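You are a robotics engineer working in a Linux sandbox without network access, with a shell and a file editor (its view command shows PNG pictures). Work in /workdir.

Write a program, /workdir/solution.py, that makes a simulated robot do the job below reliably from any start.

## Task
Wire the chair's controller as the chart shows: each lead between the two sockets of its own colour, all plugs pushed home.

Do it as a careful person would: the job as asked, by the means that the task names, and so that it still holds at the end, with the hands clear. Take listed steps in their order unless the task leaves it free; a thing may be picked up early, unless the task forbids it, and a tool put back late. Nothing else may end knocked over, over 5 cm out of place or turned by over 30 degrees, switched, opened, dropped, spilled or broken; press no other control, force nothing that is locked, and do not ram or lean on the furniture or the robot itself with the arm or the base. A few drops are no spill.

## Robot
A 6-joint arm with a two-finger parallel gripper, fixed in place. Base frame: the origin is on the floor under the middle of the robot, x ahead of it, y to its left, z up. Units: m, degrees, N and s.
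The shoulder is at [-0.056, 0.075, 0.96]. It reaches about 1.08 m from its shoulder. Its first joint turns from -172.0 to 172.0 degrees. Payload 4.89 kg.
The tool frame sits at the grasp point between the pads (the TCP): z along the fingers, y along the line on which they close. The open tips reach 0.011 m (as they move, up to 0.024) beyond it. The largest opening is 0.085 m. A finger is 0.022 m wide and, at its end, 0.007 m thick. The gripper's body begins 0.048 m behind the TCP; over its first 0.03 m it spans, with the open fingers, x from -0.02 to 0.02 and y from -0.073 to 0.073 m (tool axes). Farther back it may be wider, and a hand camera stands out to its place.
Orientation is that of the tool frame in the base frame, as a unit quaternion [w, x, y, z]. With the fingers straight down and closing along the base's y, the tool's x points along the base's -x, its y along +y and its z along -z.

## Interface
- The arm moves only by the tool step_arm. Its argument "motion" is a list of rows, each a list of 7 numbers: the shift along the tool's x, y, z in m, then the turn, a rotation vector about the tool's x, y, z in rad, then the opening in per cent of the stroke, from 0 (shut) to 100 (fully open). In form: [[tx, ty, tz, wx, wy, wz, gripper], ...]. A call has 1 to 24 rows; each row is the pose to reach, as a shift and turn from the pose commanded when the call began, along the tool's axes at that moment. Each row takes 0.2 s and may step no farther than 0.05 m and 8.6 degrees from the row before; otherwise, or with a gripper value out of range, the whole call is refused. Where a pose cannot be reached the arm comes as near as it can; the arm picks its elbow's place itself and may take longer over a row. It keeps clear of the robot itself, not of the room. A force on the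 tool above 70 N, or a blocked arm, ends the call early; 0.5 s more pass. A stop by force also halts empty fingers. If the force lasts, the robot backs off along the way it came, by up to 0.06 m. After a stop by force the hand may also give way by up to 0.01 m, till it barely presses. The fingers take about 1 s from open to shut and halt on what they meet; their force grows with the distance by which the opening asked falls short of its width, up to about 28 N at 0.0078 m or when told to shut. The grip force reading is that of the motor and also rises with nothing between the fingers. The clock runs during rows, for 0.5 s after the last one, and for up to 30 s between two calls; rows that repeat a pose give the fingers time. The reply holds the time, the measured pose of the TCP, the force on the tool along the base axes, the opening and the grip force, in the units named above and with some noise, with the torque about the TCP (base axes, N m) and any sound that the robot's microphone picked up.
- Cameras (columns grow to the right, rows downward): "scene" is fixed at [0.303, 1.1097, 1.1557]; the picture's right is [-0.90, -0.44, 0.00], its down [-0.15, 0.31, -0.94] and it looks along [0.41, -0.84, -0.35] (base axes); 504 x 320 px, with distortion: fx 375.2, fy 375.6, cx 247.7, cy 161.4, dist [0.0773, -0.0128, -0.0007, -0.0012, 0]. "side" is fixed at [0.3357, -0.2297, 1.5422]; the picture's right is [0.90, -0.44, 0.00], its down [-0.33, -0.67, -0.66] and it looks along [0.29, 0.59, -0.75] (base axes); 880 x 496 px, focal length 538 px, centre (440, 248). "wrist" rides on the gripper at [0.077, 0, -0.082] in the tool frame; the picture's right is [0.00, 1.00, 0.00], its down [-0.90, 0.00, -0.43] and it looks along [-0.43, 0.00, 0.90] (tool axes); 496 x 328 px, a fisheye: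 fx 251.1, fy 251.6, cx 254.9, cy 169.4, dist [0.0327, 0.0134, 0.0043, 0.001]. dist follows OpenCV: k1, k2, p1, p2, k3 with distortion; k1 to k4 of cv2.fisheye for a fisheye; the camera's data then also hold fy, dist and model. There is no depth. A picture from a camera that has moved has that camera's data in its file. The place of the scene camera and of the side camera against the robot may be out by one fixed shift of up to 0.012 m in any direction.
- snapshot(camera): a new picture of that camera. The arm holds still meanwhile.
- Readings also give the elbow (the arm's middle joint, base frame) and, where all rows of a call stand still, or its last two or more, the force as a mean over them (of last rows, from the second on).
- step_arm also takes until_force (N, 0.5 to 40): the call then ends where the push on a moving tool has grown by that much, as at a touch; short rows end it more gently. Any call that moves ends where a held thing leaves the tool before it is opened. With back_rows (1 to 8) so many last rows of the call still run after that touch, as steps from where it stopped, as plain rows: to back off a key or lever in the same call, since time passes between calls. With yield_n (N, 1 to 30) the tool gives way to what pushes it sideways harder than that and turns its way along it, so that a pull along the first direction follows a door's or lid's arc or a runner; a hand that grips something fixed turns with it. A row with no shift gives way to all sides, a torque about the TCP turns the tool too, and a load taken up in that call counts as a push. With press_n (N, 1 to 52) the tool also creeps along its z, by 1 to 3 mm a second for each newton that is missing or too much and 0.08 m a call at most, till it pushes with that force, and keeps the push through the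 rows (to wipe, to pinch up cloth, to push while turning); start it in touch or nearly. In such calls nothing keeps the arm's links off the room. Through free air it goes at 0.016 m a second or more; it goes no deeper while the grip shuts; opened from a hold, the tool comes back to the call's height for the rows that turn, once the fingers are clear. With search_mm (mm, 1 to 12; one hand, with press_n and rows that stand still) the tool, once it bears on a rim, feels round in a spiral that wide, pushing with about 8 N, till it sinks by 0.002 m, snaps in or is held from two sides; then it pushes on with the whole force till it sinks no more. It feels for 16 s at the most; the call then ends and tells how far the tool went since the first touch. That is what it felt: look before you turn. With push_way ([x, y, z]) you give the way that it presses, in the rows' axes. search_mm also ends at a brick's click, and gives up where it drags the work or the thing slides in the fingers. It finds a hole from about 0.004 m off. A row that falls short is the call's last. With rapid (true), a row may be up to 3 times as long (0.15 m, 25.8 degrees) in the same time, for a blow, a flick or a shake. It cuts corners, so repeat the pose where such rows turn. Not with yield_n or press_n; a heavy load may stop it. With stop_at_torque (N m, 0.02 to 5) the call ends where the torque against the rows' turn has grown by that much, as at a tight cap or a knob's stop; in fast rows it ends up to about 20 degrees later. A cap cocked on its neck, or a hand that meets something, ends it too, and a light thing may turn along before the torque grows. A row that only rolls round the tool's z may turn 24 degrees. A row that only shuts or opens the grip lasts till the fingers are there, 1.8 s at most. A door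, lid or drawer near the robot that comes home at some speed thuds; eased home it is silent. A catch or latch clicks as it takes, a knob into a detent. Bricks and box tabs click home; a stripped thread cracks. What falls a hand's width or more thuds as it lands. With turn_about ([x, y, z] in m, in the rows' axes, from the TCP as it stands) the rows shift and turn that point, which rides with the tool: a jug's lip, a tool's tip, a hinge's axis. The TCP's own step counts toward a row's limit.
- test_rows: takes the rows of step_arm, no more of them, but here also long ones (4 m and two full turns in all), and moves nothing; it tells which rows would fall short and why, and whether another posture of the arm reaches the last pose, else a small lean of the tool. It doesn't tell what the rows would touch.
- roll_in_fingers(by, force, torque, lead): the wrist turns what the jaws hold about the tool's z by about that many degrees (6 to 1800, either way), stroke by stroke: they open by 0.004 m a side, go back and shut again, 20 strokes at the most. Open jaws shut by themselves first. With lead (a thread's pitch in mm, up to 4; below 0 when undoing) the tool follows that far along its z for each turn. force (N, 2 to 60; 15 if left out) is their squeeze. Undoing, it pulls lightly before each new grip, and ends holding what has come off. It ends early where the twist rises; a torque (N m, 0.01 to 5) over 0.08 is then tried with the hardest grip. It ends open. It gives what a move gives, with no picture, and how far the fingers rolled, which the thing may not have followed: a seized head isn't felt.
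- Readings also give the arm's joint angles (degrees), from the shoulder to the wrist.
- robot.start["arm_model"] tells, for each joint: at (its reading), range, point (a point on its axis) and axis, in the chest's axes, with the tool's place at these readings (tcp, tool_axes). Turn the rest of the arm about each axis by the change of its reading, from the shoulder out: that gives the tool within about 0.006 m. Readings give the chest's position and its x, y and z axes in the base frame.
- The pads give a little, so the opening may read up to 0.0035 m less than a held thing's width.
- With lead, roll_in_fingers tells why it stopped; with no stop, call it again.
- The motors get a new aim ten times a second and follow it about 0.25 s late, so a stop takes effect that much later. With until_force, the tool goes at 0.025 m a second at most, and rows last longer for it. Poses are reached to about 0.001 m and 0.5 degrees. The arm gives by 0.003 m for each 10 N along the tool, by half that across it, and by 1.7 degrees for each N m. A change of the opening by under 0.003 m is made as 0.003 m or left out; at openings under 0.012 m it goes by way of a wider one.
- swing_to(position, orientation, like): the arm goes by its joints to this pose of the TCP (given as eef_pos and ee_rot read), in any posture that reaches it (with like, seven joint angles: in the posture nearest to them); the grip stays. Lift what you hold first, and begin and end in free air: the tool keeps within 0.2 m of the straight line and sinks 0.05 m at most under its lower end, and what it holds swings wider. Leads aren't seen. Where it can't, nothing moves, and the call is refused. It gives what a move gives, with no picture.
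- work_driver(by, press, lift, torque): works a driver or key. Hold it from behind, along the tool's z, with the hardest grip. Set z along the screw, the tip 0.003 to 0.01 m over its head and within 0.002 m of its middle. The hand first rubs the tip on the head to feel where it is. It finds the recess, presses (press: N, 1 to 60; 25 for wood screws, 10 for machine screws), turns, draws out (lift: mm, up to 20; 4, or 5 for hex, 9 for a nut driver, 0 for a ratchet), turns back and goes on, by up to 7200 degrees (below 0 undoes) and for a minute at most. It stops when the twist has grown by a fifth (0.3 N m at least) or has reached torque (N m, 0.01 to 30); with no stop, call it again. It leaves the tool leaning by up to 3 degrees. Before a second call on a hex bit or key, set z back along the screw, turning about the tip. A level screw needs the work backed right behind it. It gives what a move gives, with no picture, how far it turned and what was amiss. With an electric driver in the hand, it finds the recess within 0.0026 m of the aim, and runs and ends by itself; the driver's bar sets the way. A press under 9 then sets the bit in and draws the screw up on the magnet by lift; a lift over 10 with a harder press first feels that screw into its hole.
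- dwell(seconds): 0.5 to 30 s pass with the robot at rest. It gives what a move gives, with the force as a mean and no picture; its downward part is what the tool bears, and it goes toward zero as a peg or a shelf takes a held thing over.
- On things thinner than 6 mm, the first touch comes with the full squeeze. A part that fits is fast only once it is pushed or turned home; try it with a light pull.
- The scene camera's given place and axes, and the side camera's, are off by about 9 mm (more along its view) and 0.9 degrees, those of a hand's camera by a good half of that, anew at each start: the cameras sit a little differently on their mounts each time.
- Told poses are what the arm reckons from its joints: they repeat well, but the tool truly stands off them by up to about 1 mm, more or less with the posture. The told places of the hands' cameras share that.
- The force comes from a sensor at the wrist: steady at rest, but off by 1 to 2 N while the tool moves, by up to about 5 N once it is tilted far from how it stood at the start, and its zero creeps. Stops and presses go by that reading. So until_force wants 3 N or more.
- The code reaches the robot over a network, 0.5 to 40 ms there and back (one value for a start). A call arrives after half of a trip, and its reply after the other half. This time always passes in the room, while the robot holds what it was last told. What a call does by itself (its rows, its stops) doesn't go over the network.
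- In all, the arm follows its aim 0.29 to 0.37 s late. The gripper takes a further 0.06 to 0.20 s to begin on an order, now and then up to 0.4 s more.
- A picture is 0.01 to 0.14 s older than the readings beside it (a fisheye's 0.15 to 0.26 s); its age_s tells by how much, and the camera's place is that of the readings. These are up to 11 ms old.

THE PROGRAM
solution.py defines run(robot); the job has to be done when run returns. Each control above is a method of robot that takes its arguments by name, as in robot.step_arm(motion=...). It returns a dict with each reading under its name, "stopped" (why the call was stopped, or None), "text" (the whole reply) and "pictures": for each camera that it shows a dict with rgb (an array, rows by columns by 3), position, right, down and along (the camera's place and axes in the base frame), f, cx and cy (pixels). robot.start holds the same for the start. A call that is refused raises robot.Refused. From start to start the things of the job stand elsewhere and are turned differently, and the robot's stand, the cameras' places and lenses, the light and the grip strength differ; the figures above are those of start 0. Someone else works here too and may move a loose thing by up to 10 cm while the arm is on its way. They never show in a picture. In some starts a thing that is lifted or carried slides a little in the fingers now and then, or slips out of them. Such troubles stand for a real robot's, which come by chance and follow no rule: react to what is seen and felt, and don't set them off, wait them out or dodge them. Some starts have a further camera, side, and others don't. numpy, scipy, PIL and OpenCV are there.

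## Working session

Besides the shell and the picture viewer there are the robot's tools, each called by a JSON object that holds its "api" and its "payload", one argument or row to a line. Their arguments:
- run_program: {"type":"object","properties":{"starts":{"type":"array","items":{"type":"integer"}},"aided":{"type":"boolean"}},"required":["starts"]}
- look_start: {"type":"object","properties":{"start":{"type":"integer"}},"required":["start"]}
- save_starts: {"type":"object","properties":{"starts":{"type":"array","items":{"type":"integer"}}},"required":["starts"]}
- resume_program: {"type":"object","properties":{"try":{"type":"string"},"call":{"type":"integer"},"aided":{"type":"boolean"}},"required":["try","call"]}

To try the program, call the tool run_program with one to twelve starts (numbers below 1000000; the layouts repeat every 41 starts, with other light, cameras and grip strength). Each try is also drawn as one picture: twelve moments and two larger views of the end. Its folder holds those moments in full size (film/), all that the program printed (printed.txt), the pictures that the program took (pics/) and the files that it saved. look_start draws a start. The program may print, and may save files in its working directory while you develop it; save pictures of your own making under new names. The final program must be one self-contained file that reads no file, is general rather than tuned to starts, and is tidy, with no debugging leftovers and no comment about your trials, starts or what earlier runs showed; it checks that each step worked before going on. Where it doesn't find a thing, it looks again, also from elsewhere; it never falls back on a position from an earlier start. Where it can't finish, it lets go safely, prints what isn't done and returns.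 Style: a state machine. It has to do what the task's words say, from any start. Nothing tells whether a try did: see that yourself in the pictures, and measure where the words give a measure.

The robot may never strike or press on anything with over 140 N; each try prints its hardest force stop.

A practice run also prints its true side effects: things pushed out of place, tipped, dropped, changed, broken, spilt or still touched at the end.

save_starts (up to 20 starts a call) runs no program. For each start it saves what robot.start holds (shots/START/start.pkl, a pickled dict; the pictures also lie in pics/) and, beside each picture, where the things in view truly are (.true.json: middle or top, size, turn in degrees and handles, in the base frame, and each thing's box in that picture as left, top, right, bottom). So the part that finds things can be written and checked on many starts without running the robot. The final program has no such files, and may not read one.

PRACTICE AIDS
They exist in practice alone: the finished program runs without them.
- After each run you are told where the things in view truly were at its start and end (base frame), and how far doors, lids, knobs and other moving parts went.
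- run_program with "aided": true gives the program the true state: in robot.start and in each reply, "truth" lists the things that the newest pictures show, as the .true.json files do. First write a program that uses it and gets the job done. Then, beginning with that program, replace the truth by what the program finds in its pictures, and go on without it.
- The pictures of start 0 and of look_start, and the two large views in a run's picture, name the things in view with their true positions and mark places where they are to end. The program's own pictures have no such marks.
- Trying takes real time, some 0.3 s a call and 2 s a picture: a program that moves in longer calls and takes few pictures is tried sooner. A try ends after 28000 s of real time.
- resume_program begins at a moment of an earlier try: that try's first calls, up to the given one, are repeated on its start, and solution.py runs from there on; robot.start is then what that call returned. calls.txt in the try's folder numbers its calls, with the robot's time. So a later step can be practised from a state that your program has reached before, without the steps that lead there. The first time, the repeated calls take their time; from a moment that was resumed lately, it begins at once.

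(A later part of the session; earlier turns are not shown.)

View /workdir/tmp/side_1.png

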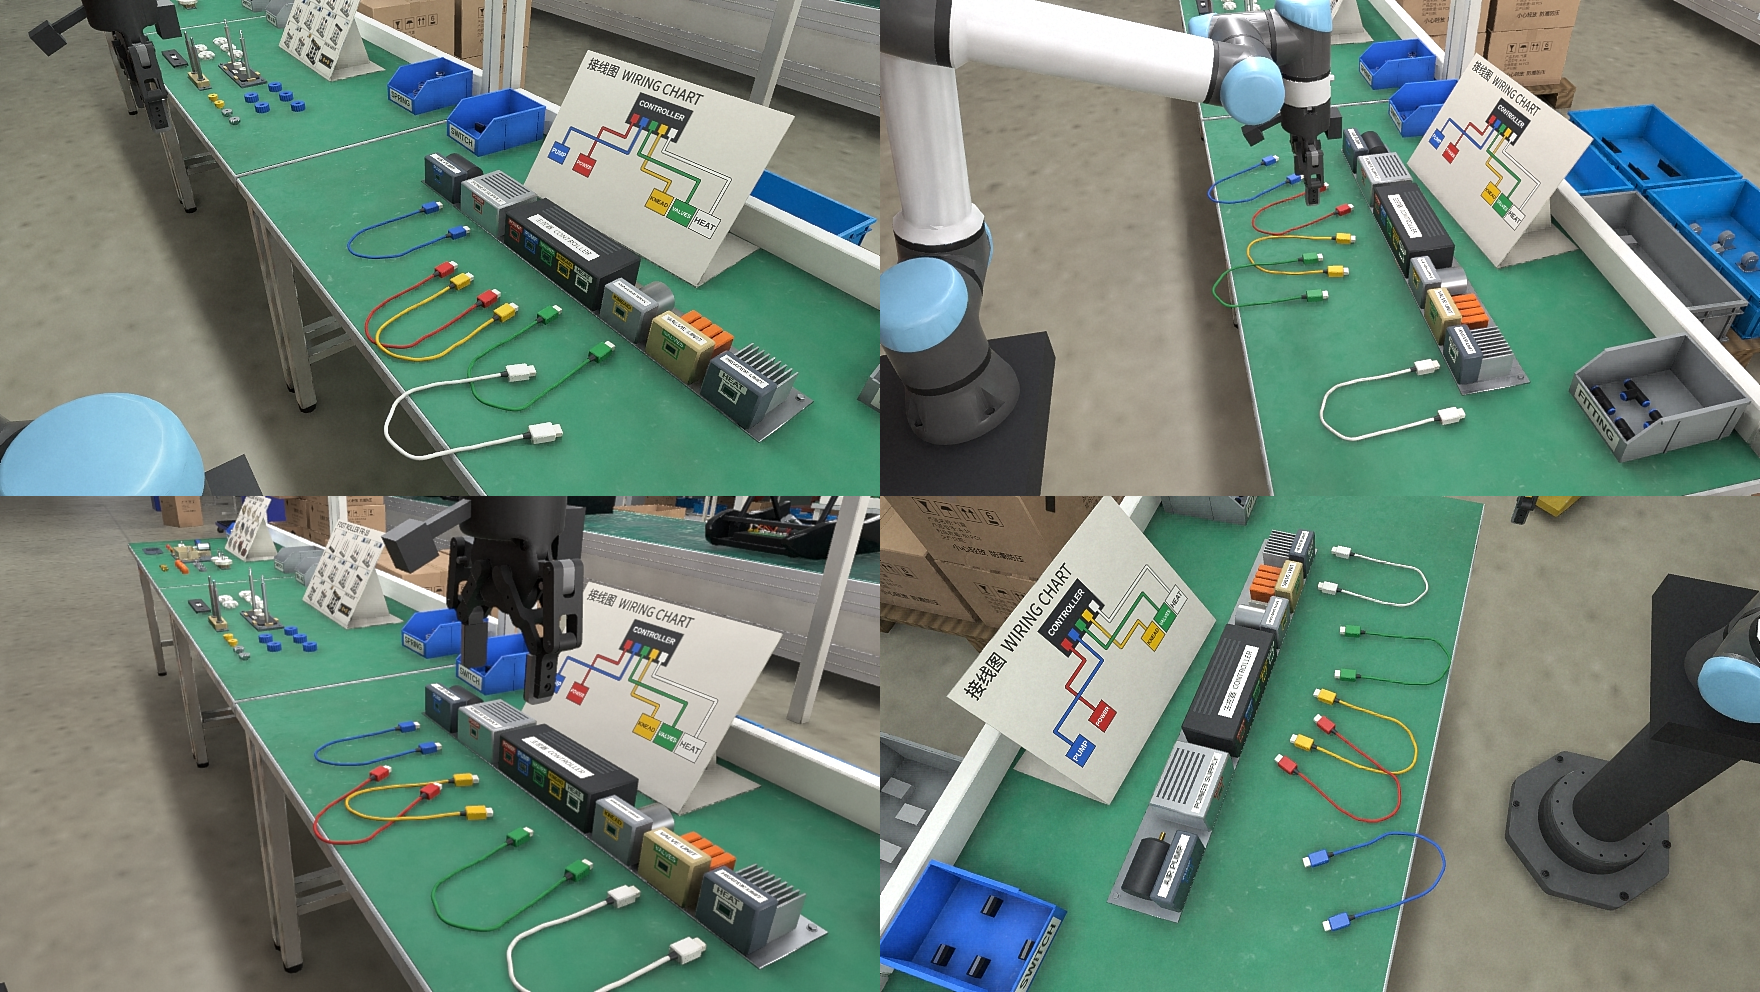

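```bash
cd /workdir; cat > solution.py <<'E'
import numpy as np, pickle, time
from scipy.spatial.transform import Rotation as Rot

def quat_R(q):
    return Rot.from_quat([q[1], q[2], q[3], q[0]]).as_matrix()

def tool_R(yaw, tilt):
    R0 = np.diag([-1., 1., -1.])
    return Rot.from_euler('z', yaw, degrees=True).as_matrix() @ Rot.from_euler('y', -tilt, degrees=True).as_matrix() @ R0

class Arm:
    def __init__(s, robot):
        s.r = robot; s.last = robot.start; s.g = 100
    def pose(s):
        return np.array(s.last['eef_pos']), quat_R(s.last['ee_rot'])
    def go(s, p, R, g=None, **kw):
        if g is not None: s.g = g
        p0, R0 = s.pose()
        d = R0.T @ (np.array(p) - p0); w = Rot.from_matrix(R0.T @ R).as_rotvec()
        n = int(max(np.linalg.norm(d) / 0.04, np.linalg.norm(w) / 0.13)) + 1
        rows = [list(d * k / n) + list(w * k / n) + [s.g] for k in range(1, n + 1)]
        rows.append(rows[-1])
        t = time.time()
        s.last = s.r.step_arm(motion=[[float(v) for v in r] for r in rows], **kw)
        print('GO', np.round(p, 4), time.time() - t, list(s.last.get('pictures', {})), '\n', s.last['text'])

def run(robot):
    a = Arm(robot); shots = []
    def snap():
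        t = time.time()
        r = robot.snapshot(camera='wrist'); shots.append(r); print('SNAP', len(shots) - 1, time.time() - t, list(r))
    a.go([0.6, 0.3, 1.02], tool_R(0, 0)); snap()
    a.go([0.7, 0.3, 0.9], tool_R(0, 0)); snap()
    a.go([0.74, 0.3, 0.83], tool_R(0, 25)); snap()
    a.go([0.80, 0.3, 0.80], tool_R(0, 25)); snap()
    a.go([0.80, 0.15, 0.80], tool_R(0, 25)); snap()
    a.go([0.80, 0.0, 0.80], tool_R(0, 25)); snap()
    a.go([0.70, 0.06, 0.80], tool_R(0, 0)); snap()
    a.go([0.681, 0.059, 0.775], tool_R(-20, 0)); snap()
    a.go([0.73, 0.45, 0.80], tool_R(0, 0)); snap()
    a.go([0.73, 0.45, 0.775], tool_R(0, 0)); snap()
    a.go([0.78, 0.5, 0.81], tool_R(0, 25)); snap()
    a.go([0.78, 0.6, 0.81], tool_R(0, 25)); snap()
    a.go([0.6, 0.45, 0.90], tool_R(0, 0)); snap()
    a.go([0.6, 0.45, 0.90], tool_R(90, 0)); snap()
    a.go([0.66, 0.45, 0.85], tool_R(170, 0)); snap()
    a.go([0.73, 0.45, 0.79], tool_R(170, 0)); snap()
    pickle.dump(shots, open('explore1.pkl', 'wb'))
E
```

```text
(no output)
```

{"api": "run_program", "payload": {
  "starts": [0],
  "aided": true
}}

```text
start 0: the program ran to its end; ended at 32 s after 32 calls; force stops 2, the hardest at 94 N; side effects: none; picture: runs/003_start0/film.png
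truly, at the start (base frame, m): red lead middle [0.615, 0.517, 0.743]; red plug middle [0.73, 0.45, 0.747], turned -97.0 degrees; red plug middle [0.743, 0.553, 0.747], turned -97.0 degrees; blue lead middle [0.519, 0.631, 0.743]; blue plug middle [0.646, 0.595, 0.747], turned -83.0 degrees; blue plug middle [0.633, 0.698, 0.747], turned -83.0 degrees; yellow lead middle [0.648, 0.329, 0.743]; yellow plug middle [0.771, 0.377, 0.747], turned -92.0 degrees; yellow plug middle [0.768, 0.273, 0.747], turned -92.0 degrees; green lead middle [0.587, 0.201, 0.743]; green plug middle [0.706, 0.258, 0.747], turned -88.0 degrees; green plug middle [0.711, 0.154, 0.747], turned -88.0 degrees; white lead middle [0.548, 0.052, 0.743]; white plug middle [0.681, 0.059, 0.747], turned -110.0 degrees; white plug middle [0.645, -0.039, 0.747], turned -110.0 degrees
truly, at the end (base frame, m): red lead middle [0.615, 0.517, 0.743]; red plug middle [0.73, 0.45, 0.747], turned -97.0 degrees; red plug middle [0.743, 0.553, 0.747], turned -97.0 degrees; blue lead middle [0.519, 0.631, 0.743]; blue plug middle [0.646, 0.595, 0.747], turned -83.0 degrees; blue plug middle [0.633, 0.698, 0.747], turned -83.0 degrees; yellow lead middle [0.648, 0.329, 0.743]; yellow plug middle [0.771, 0.377, 0.747], turned -92.0 degrees; yellow plug middle [0.768, 0.273, 0.747], turned -92.0 degrees; green lead middle [0.587, 0.201, 0.743]; green plug middle [0.706, 0.258, 0.747], turned -88.0 degrees; green plug middle [0.711, 0.154, 0.747], turned -88.0 degrees; white lead middle [0.548, 0.052, 0.743]; white plug middle [0.681, 0.059, 0.747], turned -110.0 degrees; white plug middle [0.645, -0.039, 0.747], turned -110.0 degrees; wiring chart middle [1.072, 0.391, 0.873], turned -88.0 degrees
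 2, the hardest at 94 N
SNAP 11 0.6235613822937012 ['stopped', 'text', 'taken', 'truth', 'pictures']
GO [0.6  0.45 0.9 ] 0.37846875190734863 [] 
 time_s: 23.4
eef_pos: [0.5999, 0.452, 0.9008]
ee_rot: [0.004, 0.0, 1.0, -0.002]
contact_force: [0.2, 1.2, -0.6]
moment: [-0.18, 0.04, -0.01]
gripper_width: 0.0852
finger_force: 0.1
joint angles: [29.1, 33.9, 0.0, 81.8, 116.0, 90.3, 29.0]
elbow: [0.264, 0.1209, 1.313]
joints allow a turn about the tool's z of: [140.0, -200.0]
chest position: [0.0002, -0.0002, 0.9601]
chest axes: [[1.0, 0.0, 0.0], [0.0, 1.0, 0.0], [0.0, 0.0, 1.0]]
stops so far: 2, the hardest at 94 N
SNAP 12 0.7563097476959229 ['stopped', 'text', 'taken', 'truth', 'pictures']
GO [0.6  0.45 0.9 ] 0.5712141990661621 [] 
 time_s: 26.9
eef_pos: [0.5997, 0.4502, 0.8999]
ee_rot: [-0.004, -0.705, 0.709, 0.0]
contact_force: [-0.5, 0.2, -0.9]
moment: [-0.04, -0.07, -0.01]
gripper_width: 0.0852
finger_force: 0.0
joint angles: [28.9, 34.1, 0.0, 81.5, 115.2, 90.1, -60.8]
elbow: [0.2649, 0.1211, 1.3121]
joints allow a turn about the tool's z of: [230.0, -110.0]
chest position: [0.0002, -0.0002, 0.9601]
chest axes: [[1.0, 0.0, 0.0], [0.0, 1.0, 0.0], [0.0, 0.0, 1.0]]
stops so far: 2, the hardest at 94 N
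SNAP 13 0.7962391376495361 ['stopped', 'text', 'taken', 'truth', 'pictures']
GO [0.66 0.45 0.85] 0.5006163120269775 [] 
 time_s: 30.0
eef_pos: [0.6602, 0.4499, 0.8502]
ee_rot: [-0.001, 0.996, -0.086, -0.001]
contact_force: [-0.7, 0.9, -0.7]
moment: [-0.14, -0.1, 0.01]
gripper_width: 0.0852
finger_force: 0.1
joint angles: [26.5, 42.9, 0.0, 74.3, 117.2, 89.8, -143.6]
elbow: [0.316, 0.1352, 1.271]
joints allow a turn about the tool's z of: [310.0, -30.0]
chest position: [0.0002, -0.0002, 0.9601]
chest axes: [[1.0, 0.0, 0.0], [0.0, 1.0, 0.0], [0.0, 0.0, 1.0]]
stops so far: 2, the hardest at 94 N
SNAP 14 0.9517638683319092 ['stopped', 'text', 'taken', 'truth', 'pictures']
GO [0.73 0.45 0.79] 0.27099061012268066 [] 
 time_s: 31.5
eef_pos: [0.7299, 0.4501, 0.7897]
ee_rot: [-0.001, 0.996, -0.086, -0.001]
contact_force: [-0.2, -0.1, -0.3]
moment: [0.01, -0.03, -0.01]
gripper_width: 0.0852
finger_force: 0.0
joint angles: [24.3, 54.4, 0.0, 62.2, 116.5, 89.8, -145.8]
elbow: [0.3718, 0.1489, 1.2071]
joints allow a turn about the tool's z of: [320.0, -30.0]
chest position: [0.0002, -0.0002, 0.9601]
chest axes: [[1.0, -0.0001, 0.0], [0.0001, 1.0, 0.0], [0.0, 0.0, 1.0]]
stops so far: 2, the hardest at 94 N
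SNAP 15 0.6405029296875 ['stopped', 'text', 'taken', 'truth', 'pictures']
```

```bash
cd /workdir; ls runs/003_start0 runs/003_start0/pics | head -70; grep -v "chest\|elbow\|finger_force\|gripper_w" runs/003_start0/printed.txt | head -130; cat runs/003_start0/calls.txt | head -8
```

```text
runs/003_start0:
calls.txt
explore1.pkl
film
film.png
pics
printed.txt
solution.py

runs/003_start0/pics:
000_scene.json
000_scene.png
000_side.json
000_side.png
000_wrist.json
000_wrist.png
002_wrist.json
002_wrist.png
004_wrist.json
004_wrist.png
007_wrist.json
007_wrist.png
009_wrist.json
009_wrist.png
011_wrist.json
011_wrist.png
013_wrist.json
013_wrist.png
016_wrist.json
016_wrist.png
018_wrist.json
018_wrist.png
020_wrist.json
020_wrist.png
023_wrist.json
023_wrist.png
025_wrist.json
025_wrist.png
027_wrist.json
027_wrist.png
030_wrist.json
030_wrist.png
032_wrist.json
032_wrist.png
035_wrist.json
035_wrist.png
037_wrist.json
037_wrist.png
GO [0.6  0.3  1.02] 0.524907112121582 [] 
 time_s: 3.1
eef_pos: [0.6007, 0.3002, 1.0198]
ee_rot: [0.0, 0.0, 1.0, 0.0]
contact_force: [-0.5, 1.0, -1.0]
moment: [-0.16, -0.06, -0.01]
joint angles: [16.5, 17.2, 0.0, 88.2, 105.4, 90.0, 16.5]
joints allow a turn about the tool's z of: [150.0, -190.0]
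SNAP 0 0.888486385345459 ['stopped', 'text', 'taken', 'truth', 'pictures']
GO [0.7 0.3 0.9] 0.2983245849609375 [] 
 time_s: 4.8
eef_pos: [0.6995, 0.3001, 0.8999]
ee_rot: [0.0, 0.0, 1.0, 0.0]
contact_force: [-0.5, 0.6, -0.7]
moment: [-0.09, -0.07, -0.01]
joint angles: [14.2, 34.3, 0.0, 81.2, 115.5, 90.0, 14.2]
joints allow a turn about the tool's z of: [160.0, -190.0]
SNAP 1 0.6476373672485352 ['stopped', 'text', 'taken', 'truth', 'pictures']
GO [0.74 0.3  0.83] 0.2913956642150879 [] 
 time_s: 6.5
eef_pos: [0.7405, 0.3002, 0.8306]
ee_rot: [0.217, 0.0, 0.976, -0.001]
contact_force: [0.1, -0.4, -1.6]
moment: [0.02, -0.13, 0.02]
joint angles: [15.6, 39.6, 0.0, 95.8, 159.6, 96.7, 14.2]
joints allow a turn about the tool's z of: [160.0, -190.0]
SNAP 2 0.9902114868164062 ['stopped', 'text', 'taken', 'truth', 'pictures']
GO [0.8 0.3 0.8] 0.2673327922821045 [] 
 time_s: 7.8
eef_pos: [0.7959, 0.3007, 0.8002]
ee_rot: [0.215, 0.0, 0.977, -0.001]
contact_force: [-13.6, 0.4, 1.5]
moment: [-0.22, -0.24, -0.07]
joint angles: [14.4, 47.4, 0.0, 85.8, 157.2, 96.2, 13.1]
joints allow a turn about the tool's z of: [160.0, -180.0]
SNAP 3 0.6258964538574219 ['stopped', 'text', 'taken', 'truth', 'pictures']
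GO [0.8  0.15 0.8 ] 0.3642690181732178 [] 
 time_s: 9.6
eef_pos: [0.7988, 0.1796, 0.7958]
ee_rot: [0.215, -0.024, 0.976, 0.015]
contact_force: [0.6, 8.3, -2.3]
moment: [-0.13, -0.2, -0.01]
joint angles: [3.3, 43.9, 0.0, 94.4, 163.2, 89.1, 0.6]
joints allow a turn about the tool's z of: [170.0, -170.0]
stops so far: 1, the hardest at 74 N
stopped in row 5: the force on the tool passed its limit at 74 N (the readings are from after the stop); the commanded pose is now the measured one
SNAP 4 0.6489424705505371 ['stopped', 'text', 'taken', 'truth', 'pictures']
GO [0.8 0.  0.8] 0.23981809616088867 [] 
 time_s: 10.7
eef_pos: [0.7989, 0.1794, 0.795]
ee_rot: [0.213, -0.023, 0.976, 0.023]
contact_force: [0.1, 7.6, -2.7]
moment: [-0.15, -0.14, -0.02]
joint angles: [2.9, 43.9, 0.0, 94.5, 163.1, 88.0, 0.6]
joints allow a turn about the tool's z of: [170.0, -170.0]
stops so far: 2, the hardest at 94 N
stopped in row 3: the force on the tool passed its limit at 94 N (the readings are from after the stop); the commanded pose is now the measured one
SNAP 5 0.6088793277740479 ['stopped', 'text', 'taken', 'truth', 'pictures']
GO [0.7  0.06 0.8 ] 0.314988374710083 [] 
 time_s: 12.3
eef_pos: [0.7004, 0.0582, 0.7994]
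ee_rot: [0.003, -0.002, 1.0, 0.003]
contact_force: [-0.6, 1.0, -0.4]
moment: [-0.13, -0.08, -0.01]
joint angles: [-7.0, 34.7, 0.0, 98.6, 133.5, 89.6, -7.2]
joints allow a turn about the tool's z of: [180.0, -160.0]
stops so far: 2, the hardest at 94 N
SNAP 6 0.8750042915344238 ['stopped', 'text', 'taken', 'truth', 'pictures']
GO [0.681 0.059 0.775] 0.2703104019165039 [] 
 time_s: 13.8
eef_pos: [0.6812, 0.0582, 0.7752]
ee_rot: [0.0, 0.176, 0.984, -0.002]
contact_force: [-0.1, 0.6, -0.6]
moment: [-0.06, 0.0, 0.0]
joint angles: [-6.9, 35.3, 0.0, 102.3, 137.5, 90.3, 13.3]
joints allow a turn about the tool's z of: [160.0, -180.0]
stops so far: 2, the hardest at 94 N
SNAP 7 0.6629855632781982 ['stopped', 'text', 'taken', 'truth', 'pictures']
GO [0.73 0.45 0.8 ] 0.479175329208374 [] 
 time_s: 16.7
eef_pos: [0.7281, 0.4505, 0.8]
ee_rot: [0.0, 0.0, 1.0, -0.001]
contact_force: [0.0, 0.2, -0.2]
moment: [-0.01, 0.0, 0.0]
joint angles: [24.4, 53.6, 0.0, 62.2, 115.6, 90.1, 24.5]
joints allow a turn about the tool's z of: [150.0, -200.0]
stops so far: 2, the hardest at 94 N
SNAP 8 0.7371115684509277 ['stopped', 'text', 'taken', 'truth', 'pictures']
GO [0.73  0.45  0.775] 0.24356937408447266 [] 
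 time_s: 17.8
eef_pos: [0.7306, 0.4501, 0.775]
ee_rot: [0.0, 0.0, 1.0, -0.001]
contact_force: [0.1, 0.6, -0.5]
moment: [-0.08, 0.01, 0.01]
joint angles: [24.3, 55.5, 0.0, 62.4, 117.8, 90.1, 24.4]
joints allow a turn about the tool's z of: [150.0, -200.0]
stops so far: 2, the hardest at 94 N
SNAP 9 0.7658894062042236 ['stopped', 'text', 'taken', 'truth', 'pictures']
GO [0.78 0.5  0.81] 0.313490629196167 [] 
 time_s: 19.5
eef_pos: [0.779, 0.5001, 0.8109]
ee_rot: [0.216, -0.001, 0.976, 0.003]
contact_force: [0.1, 0.1, -1.3]
moment: [-0.03, -0.11, -0.01]
joint angles: [29.3, 56.4, 0.0, 64.8, 143.5, 101.7, 26.9]
joints allow a turn about the tool's z of: [140.0, -200.0]
stops so far: 2, the hardest at 94 N
SNAP 10 0.755756139755249 ['stopped', 'text', 'taken', 'truth', 'pictures']
GO [0.78 0.6  0.81] 0.31212759017944336 [] 
 time_s: 21.1
eef_pos: [0.7799, 0.5991, 0.8094]
ee_rot: [0.216, -0.001, 0.976, 0.003]
contact_force: [0.3, 0.4, -2.6]
moment: [-0.08, -0.18, -0.03]
joint angles: [35.1, 66.3, 0.0, 44.4, 131.7, 103.9, 32.5]
joints allow a turn about the tool's z of: [140.0, -200.0]
stops so far: 2, the hardest at 94 N
SNAP 11 0.6235613822937012 ['stopped', 'text', 'taken', 'truth', 'pictures']
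GO [0.6  0.45 0.9 ] 0.37846875190734863 [] 
 time_s: 23.4
eef_pos: [0.5999, 0.452, 0.9008]
ee_rot: [0.004, 0.0, 1.0, -0.002]
contact_force: [0.2, 1.2, -0.6]
moment: [-0.18, 0.04, -0.01]
joint angles: [29.1, 33.9, 0.0, 81.8, 116.0, 90.3, 29.0]
joints allow a turn about the tool's z of: [140.0, -200.0]
stops so far: 2, the hardest at 94 N
SNAP 12 0.7563097476959229 ['stopped', 'text', 'taken', 'truth', 'pictures']
GO [0.6  0.45 0.9 ] 0.5712141990661621 [] 
 time_s: 26.9
1 3.1 s step_arm
2 3.1 s snapshot
3 4.8 s step_arm
4 4.8 s snapshot
5 6.5 s step_arm
6 6.5 s snapshot
7 7.8 s step_arm
8 7.8 s snapshot
```

View /workdir/runs/003_start0/film.png

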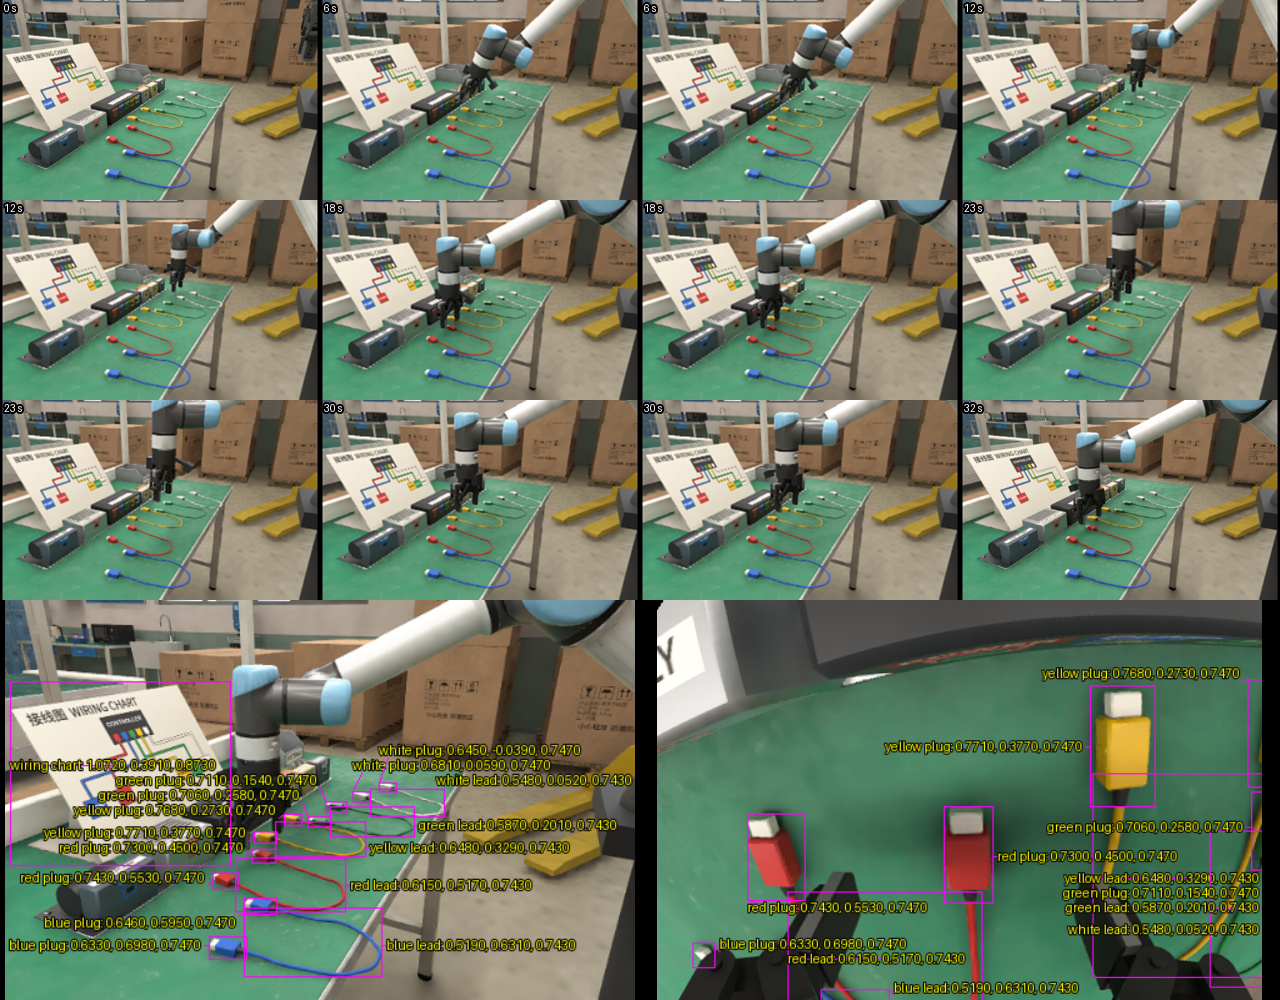

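```bash
cd /workdir; python3 - <<'E'
import pickle,cv2,numpy as np
S=pickle.load(open('runs/003_start0/explore1.pkl','rb'))
L=[cv2.resize(s['pictures']['wrist']['rgb'][::-1,::-1,::-1],None,fx=1.8,fy=1.8,interpolation=cv2.INTER_CUBIC) for s in S]
for k in range(4):
    cv2.imwrite(f'tmp/e{k}.png',np.vstack([np.hstack(L[4*k:4*k+2]),np.hstack(L[4*k+2:4*k+4])]))
print(S[3]['text'], S[3]['taken'])
E
```

```text
taken 
```

View /workdir/tmp/e0.png

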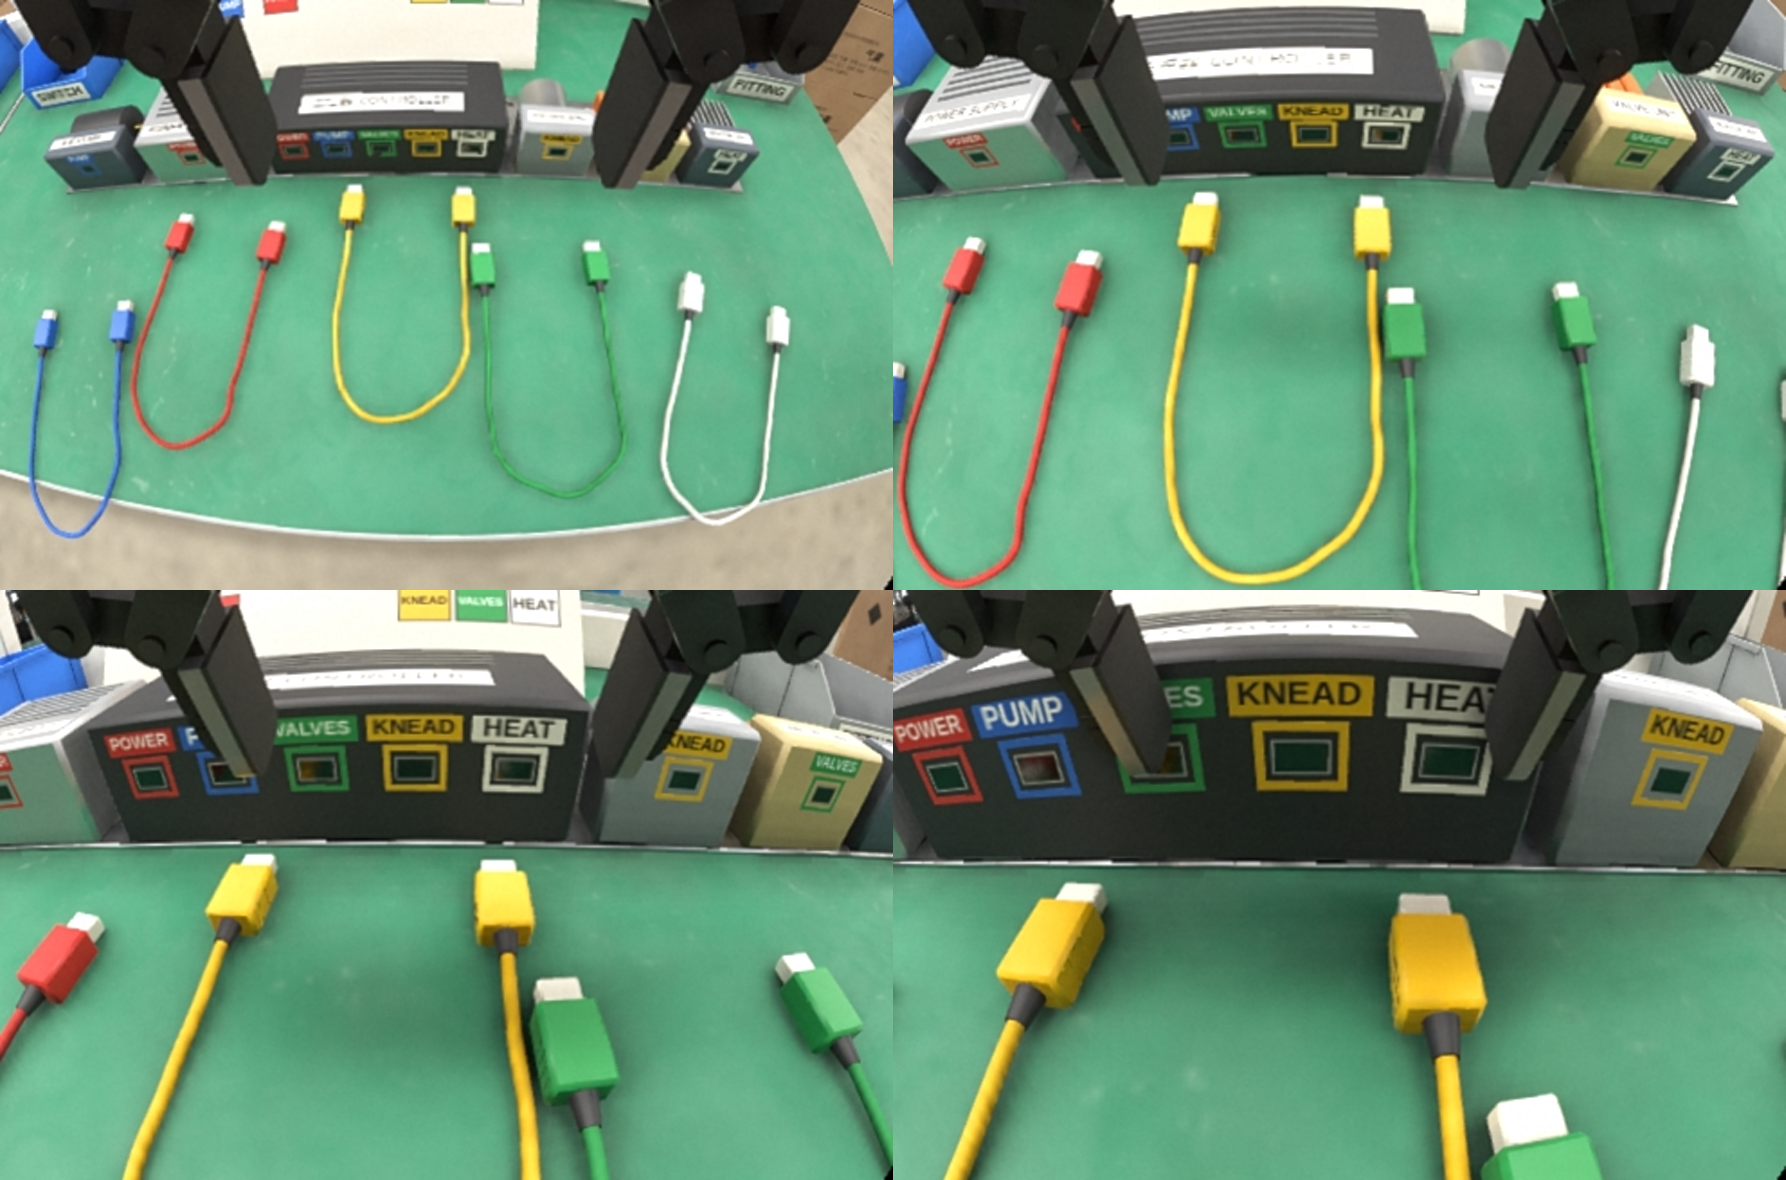

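View /workdir/tmp/e1.png

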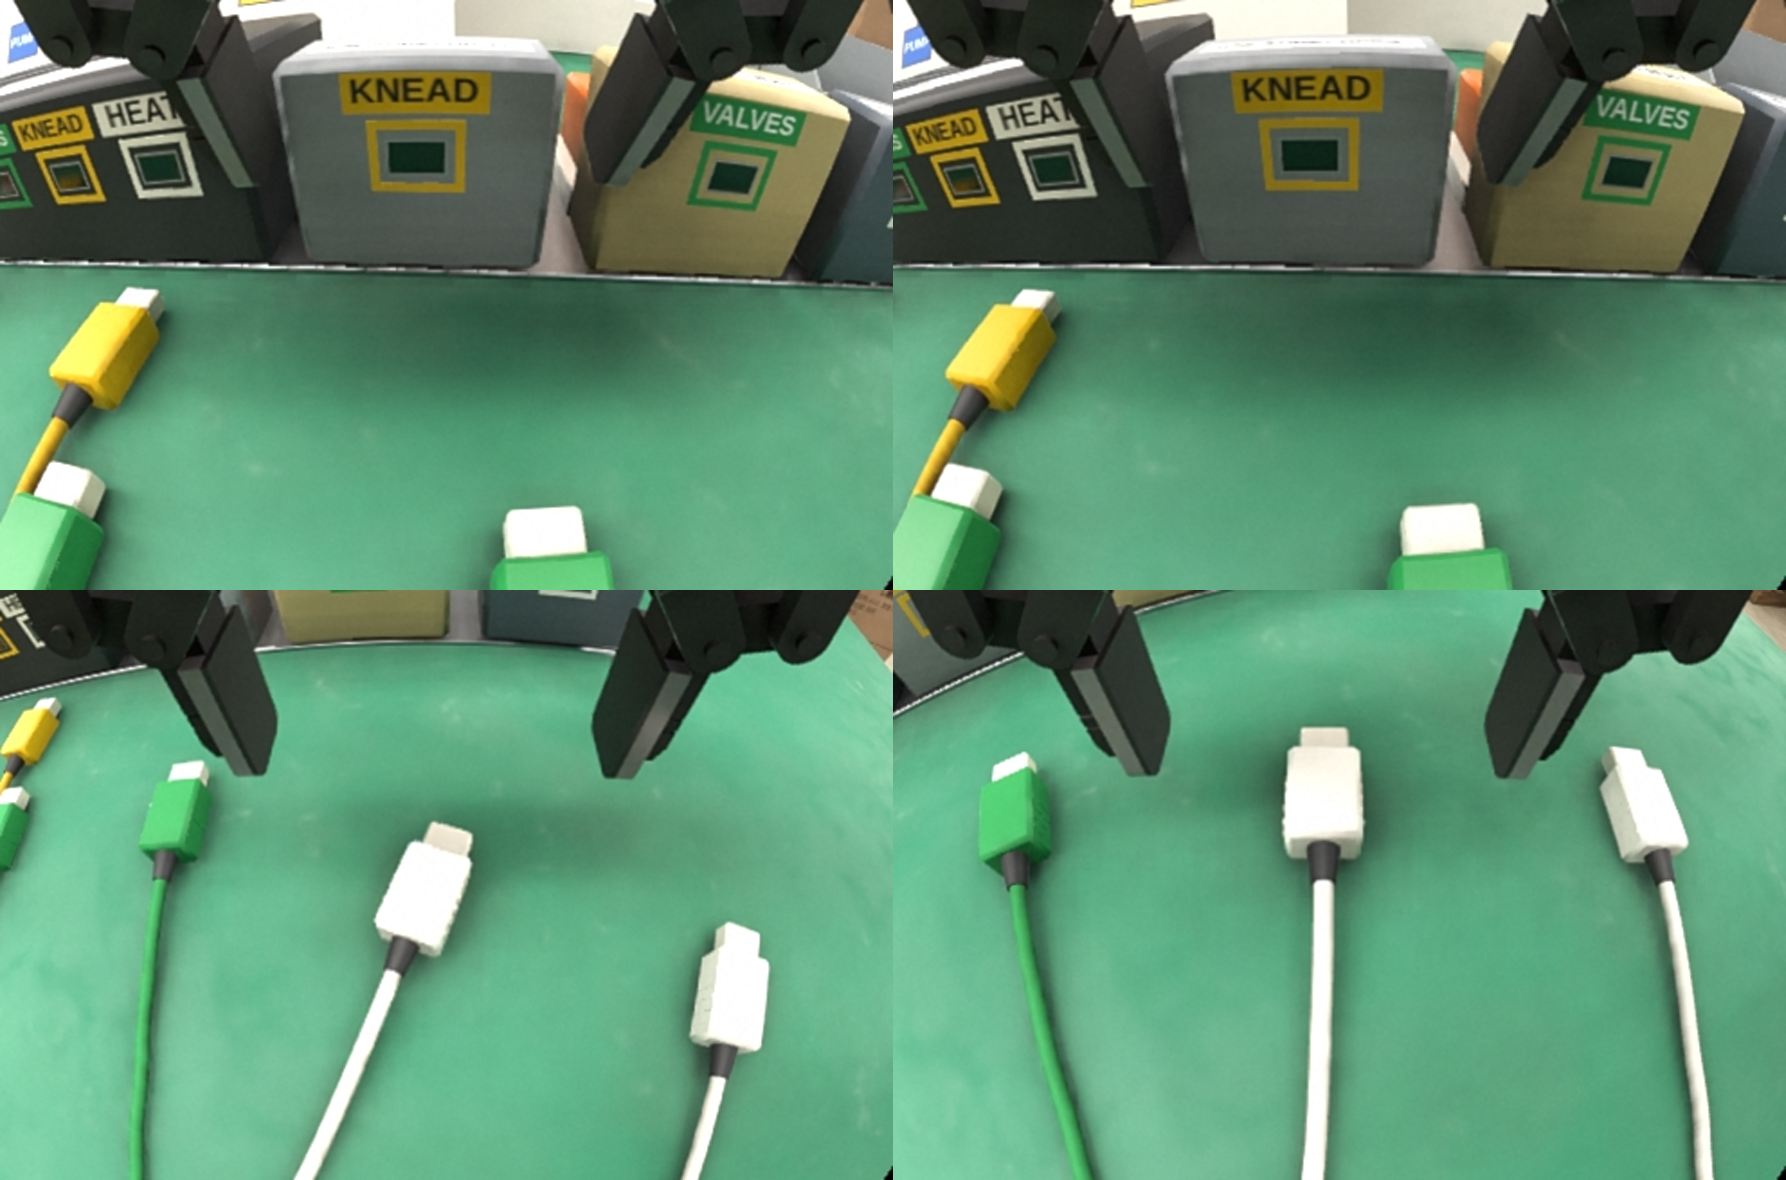

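View /workdir/tmp/e2.png

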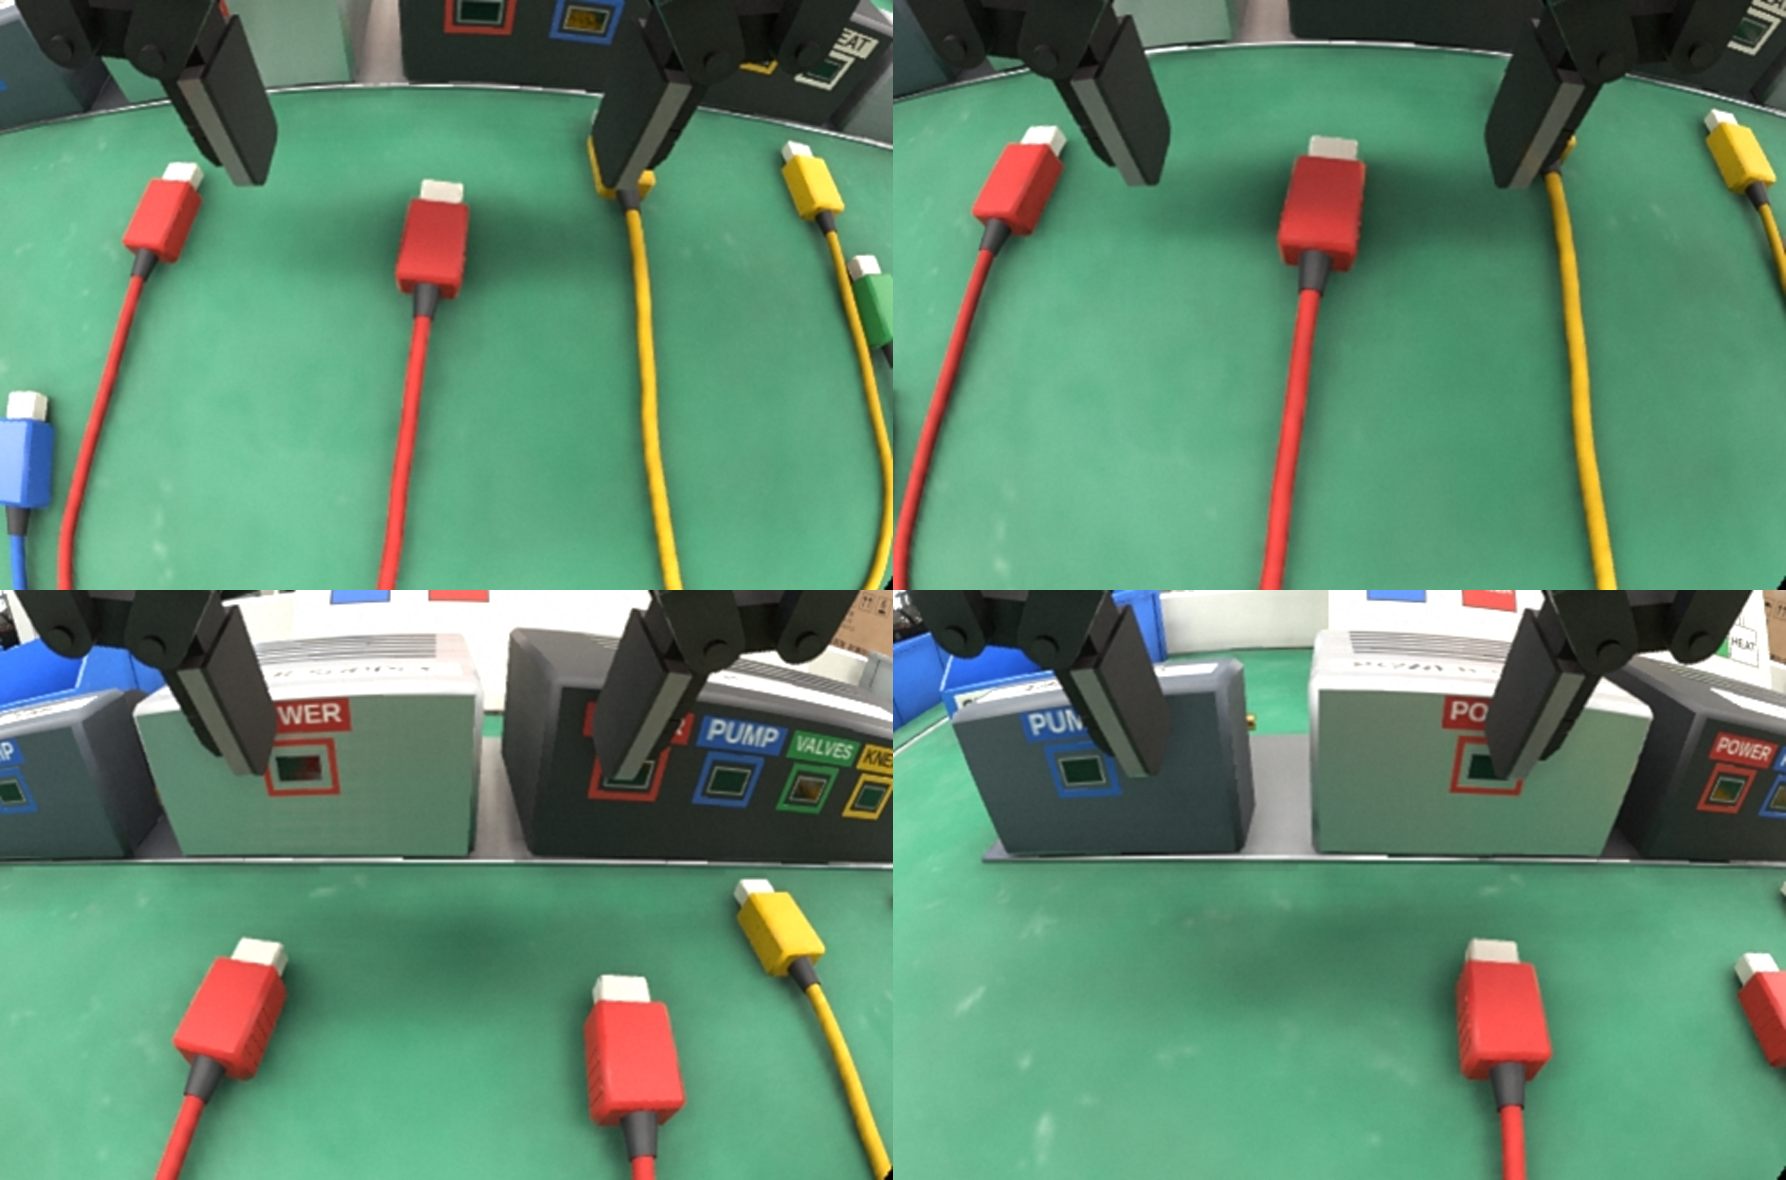

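```bash
cd /workdir; cat > solution.py <<'E'
import numpy as np, pickle, time
from scipy.spatial.transform import Rotation as Rot

def quat_R(q):
    return Rot.from_quat([q[1], q[2], q[3], q[0]]).as_matrix()

def tool_R(yaw, tilt):
    R0 = np.diag([-1., 1., -1.])
    return Rot.from_euler('z', yaw, degrees=True).as_matrix() @ Rot.from_euler('y', -tilt, degrees=True).as_matrix() @ R0

class Arm:
    def __init__(s, robot):
        s.r = robot; s.last = robot.start; s.g = 100
    def pose(s):
        return np.array(s.last['eef_pos']), quat_R(s.last['ee_rot'])
    def go(s, p, R, g=None, **kw):
        if g is not None: s.g = g
        p0, R0 = s.pose()
        d = R0.T @ (np.array(p) - p0); w = Rot.from_matrix(R0.T @ R).as_rotvec()
        n = int(max(np.linalg.norm(d) / 0.04, np.linalg.norm(w) / 0.13)) + 1
        rows = [list(d * k / n) + list(w * k / n) + [s.g] for k in range(1, n + 1)]
        rows += [rows[-1]] * 3
        s.last = s.r.step_arm(motion=[[float(v) for v in r] for r in rows], **kw)

def run(robot):
    a = Arm(robot); shots = []
    def snap():
        r = dict(robot.snapshot(camera='wrist')); r['last'] = dict(a.last); shots.append(r)
    a.go([0.6, 0.3, 1.02], tool_R(0, 0)); snap()
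    for y in (0.0, 0.15, 0.3, 0.45, 0.6):
        a.go([0.77, y, 0.85], tool_R(0, 40)); snap()
    for y in (0.64, 0.53, 0.42, 0.37, 0.33, 0.28, 0.24, 0.17, 0.09, 0.01):
        a.go([0.775, y, 0.815], tool_R(0, 30)); snap()
    a.go([0.75, 0.25, 0.86], tool_R(35, 30)); snap()
    a.go([0.75, 0.4, 0.86], tool_R(-35, 30)); snap()
    a.go([0.78, 0.33, 0.88], tool_R(0, 0)); snap()
    a.go([0.75, 0.33, 0.88], tool_R(0, 60)); snap()
    for g in (100, 60, 40, 23, 0):
        a.go([0.65, 0.33, 0.88], tool_R(0, 0), g); a.go([0.65, 0.33, 0.88], tool_R(0, 0), g); snap()
    a.go([0.65, 0.33, 0.85], tool_R(60, 0), 100); snap()
    a.go([0.65, 0.33, 0.85], tool_R(-60, 0), 100); snap()
    pickle.dump(shots, open('explore2.pkl', 'wb'))
E
```

```text
(no output)
```

{"api": "run_program", "payload": {
  "starts": [0,41,82],
  "aided": true
}}

```text
start 0: the program ran to its end; ended at 69 s after 59 calls; force stops 0; side effects: none; picture: runs/004_start0/film.png
truly, at the start (base frame, m): red lead middle [0.615, 0.517, 0.743]; red plug middle [0.73, 0.45, 0.747], turned -97.0 degrees; red plug middle [0.743, 0.553, 0.747], turned -97.0 degrees; blue lead middle [0.519, 0.631, 0.743]; blue plug middle [0.646, 0.595, 0.747], turned -83.0 degrees; blue plug middle [0.633, 0.698, 0.747], turned -83.0 degrees; yellow lead middle [0.648, 0.329, 0.743]; yellow plug middle [0.771, 0.377, 0.747], turned -92.0 degrees; yellow plug middle [0.768, 0.273, 0.747], turned -92.0 degrees; green lead middle [0.587, 0.201, 0.743]; green plug middle [0.706, 0.258, 0.747], turned -88.0 degrees; green plug middle [0.711, 0.154, 0.747], turned -88.0 degrees; white lead middle [0.548, 0.052, 0.743]; white plug middle [0.681, 0.059, 0.747], turned -110.0 degrees; white plug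 middle [0.645, -0.039, 0.747], turned -110.0 degrees
truly, at the end (base frame, m): red lead middle [0.615, 0.517, 0.743]; red plug middle [0.73, 0.45, 0.747], turned -97.0 degrees; red plug middle [0.743, 0.553, 0.747], turned -97.0 degrees; blue lead middle [0.519, 0.631, 0.743]; blue plug middle [0.646, 0.595, 0.747], turned -83.0 degrees; blue plug middle [0.633, 0.698, 0.747], turned -83.0 degrees; yellow lead middle [0.648, 0.329, 0.743]; yellow plug middle [0.771, 0.377, 0.747], turned -92.0 degrees; yellow plug middle [0.768, 0.273, 0.747], turned -92.0 degrees; green lead middle [0.587, 0.201, 0.743]; green plug middle [0.706, 0.258, 0.747], turned -88.0 degrees; green plug middle [0.711, 0.154, 0.747], turned -88.0 degrees; white lead middle [0.548, 0.052, 0.743]; white plug middle [0.681, 0.059, 0.747], turned -110.0 degrees; white plug middle [0.645, -0.039, 0.747], turned -110.0 degrees; wiring chart middle [1.072, 0.391, 0.873], turned -88.0 degrees

start 41: the program ran to its end; ended at 69 s after 59 calls; force stops 0; side effects: none; picture: runs/004_start41/film.png
truly, at the start (base frame, m): red lead middle [0.615, 0.517, 0.743]; red plug middle [0.73, 0.45, 0.747], turned -97.0 degrees; red plug middle [0.743, 0.553, 0.747], turned -97.0 degrees; blue lead middle [0.519, 0.631, 0.743]; blue plug middle [0.646, 0.595, 0.747], turned -83.0 degrees; blue plug middle [0.633, 0.698, 0.747], turned -83.0 degrees; yellow lead middle [0.648, 0.329, 0.743]; yellow plug middle [0.771, 0.377, 0.747], turned -92.0 degrees; yellow plug middle [0.768, 0.273, 0.747], turned -92.0 degrees; green lead middle [0.587, 0.201, 0.743]; green plug middle [0.706, 0.258, 0.747], turned -88.0 degrees; green plug middle [0.711, 0.154, 0.747], turned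 -88.0 degrees; white lead middle [0.548, 0.052, 0.743]; white plug middle [0.681, 0.059, 0.747], turned -110.0 degrees; white plug middle [0.645, -0.039, 0.747], turned -110.0 degrees
truly, at the end (base frame, m): red lead middle [0.615, 0.517, 0.743]; red plug middle [0.73, 0.45, 0.747], turned -97.0 degrees; red plug middle [0.743, 0.553, 0.747], turned -97.0 degrees; blue lead middle [0.519, 0.631, 0.743]; blue plug middle [0.646, 0.595, 0.747], turned -83.0 degrees; blue plug middle [0.633, 0.698, 0.747], turned -83.0 degrees; yellow lead middle [0.648, 0.329, 0.743]; yellow plug middle [0.771, 0.377, 0.747], turned -92.0 degrees; yellow plug middle [0.768, 0.273, 0.747], turned -92.0 degrees; green lead middle [0.587, 0.201, 0.743]; green plug middle [0.706, 0.258, 0.747], turned -88.0 degrees; green plug middle [0.711, 0.154, 0.747], turned -88.0 degrees; white lead middle [0.548, 0.052, 0.743]; white plug middle [0.681, 0.059, 0.747], turned -110.0 degrees; white plug middle [0.645, -0.039, 0.747], turned -110.0 degrees; wiring chart middle [1.072, 0.391, 0.873], turned -88.0 degrees

start 82: the program ran to its end; ended at 67 s after 59 calls; force stops 0; side effects: none; picture: runs/004_start82/film.png
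truly, at the start (base frame, m): red lead middle [0.615, 0.517, 0.743]; red plug middle [0.73, 0.45, 0.747], turned -97.0 degrees; red plug middle [0.743, 0.553, 0.747], turned -97.0 degrees; blue lead middle [0.519, 0.631, 0.743]; blue plug middle [0.646, 0.595, 0.747], turned -83.0 degrees; blue plug middle [0.633, 0.698, 0.747], turned -83.0 degrees; yellow lead middle [0.648, 0.329, 0.743]; yellow plug middle [0.771, 0.377, 0.747], turned -92.0 degrees; yellow plug middle [0.768, 0.273, 0.747], turned -92.0 degrees; green lead middle [0.587, 0.201, 0.743]; green plug middle [0.706, 0.258, 0.747], turned -88.0 degrees; green plug middle [0.711, 0.154, 0.747], turned -88.0 degrees; white lead middle [0.548, 0.052, 0.743]; white plug middle [0.681, 0.059, 0.747], turned -110.0 degrees; white plug middle [0.645, -0.039, 0.747], turned -110.0 degrees
truly, at the end (base frame, m): red lead middle [0.615, 0.517, 0.743]; red plug middle [0.73, 0.45, 0.747], turned -97.0 degrees; red plug middle [0.743, 0.553, 0.747], turned -97.0 degrees; blue lead middle [0.519, 0.631, 0.743]; blue plug middle [0.646, 0.595, 0.747], turned -83.0 degrees; blue plug middle [0.633, 0.698, 0.747], turned -83.0 degrees; yellow lead middle [0.648, 0.329, 0.743]; yellow plug middle [0.771, 0.377, 0.747], turned -92.0 degrees; yellow plug middle [0.768, 0.273, 0.747], turned -92.0 degrees; green lead middle [0.587, 0.201, 0.743]; green plug middle [0.706, 0.258, 0.747], turned -88.0 degrees; green plug middle [0.711, 0.154, 0.747], turned -88.0 degrees; white lead middle [0.548, 0.052, 0.743]; white plug middle [0.681, 0.059, 0.747], turned -110.0 degrees; white plug middle [0.645, -0.039, 0.747], turned -110.0 degrees; wiring chart middle [1.072, 0.391, 0.873], turned -88.0 degrees
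```

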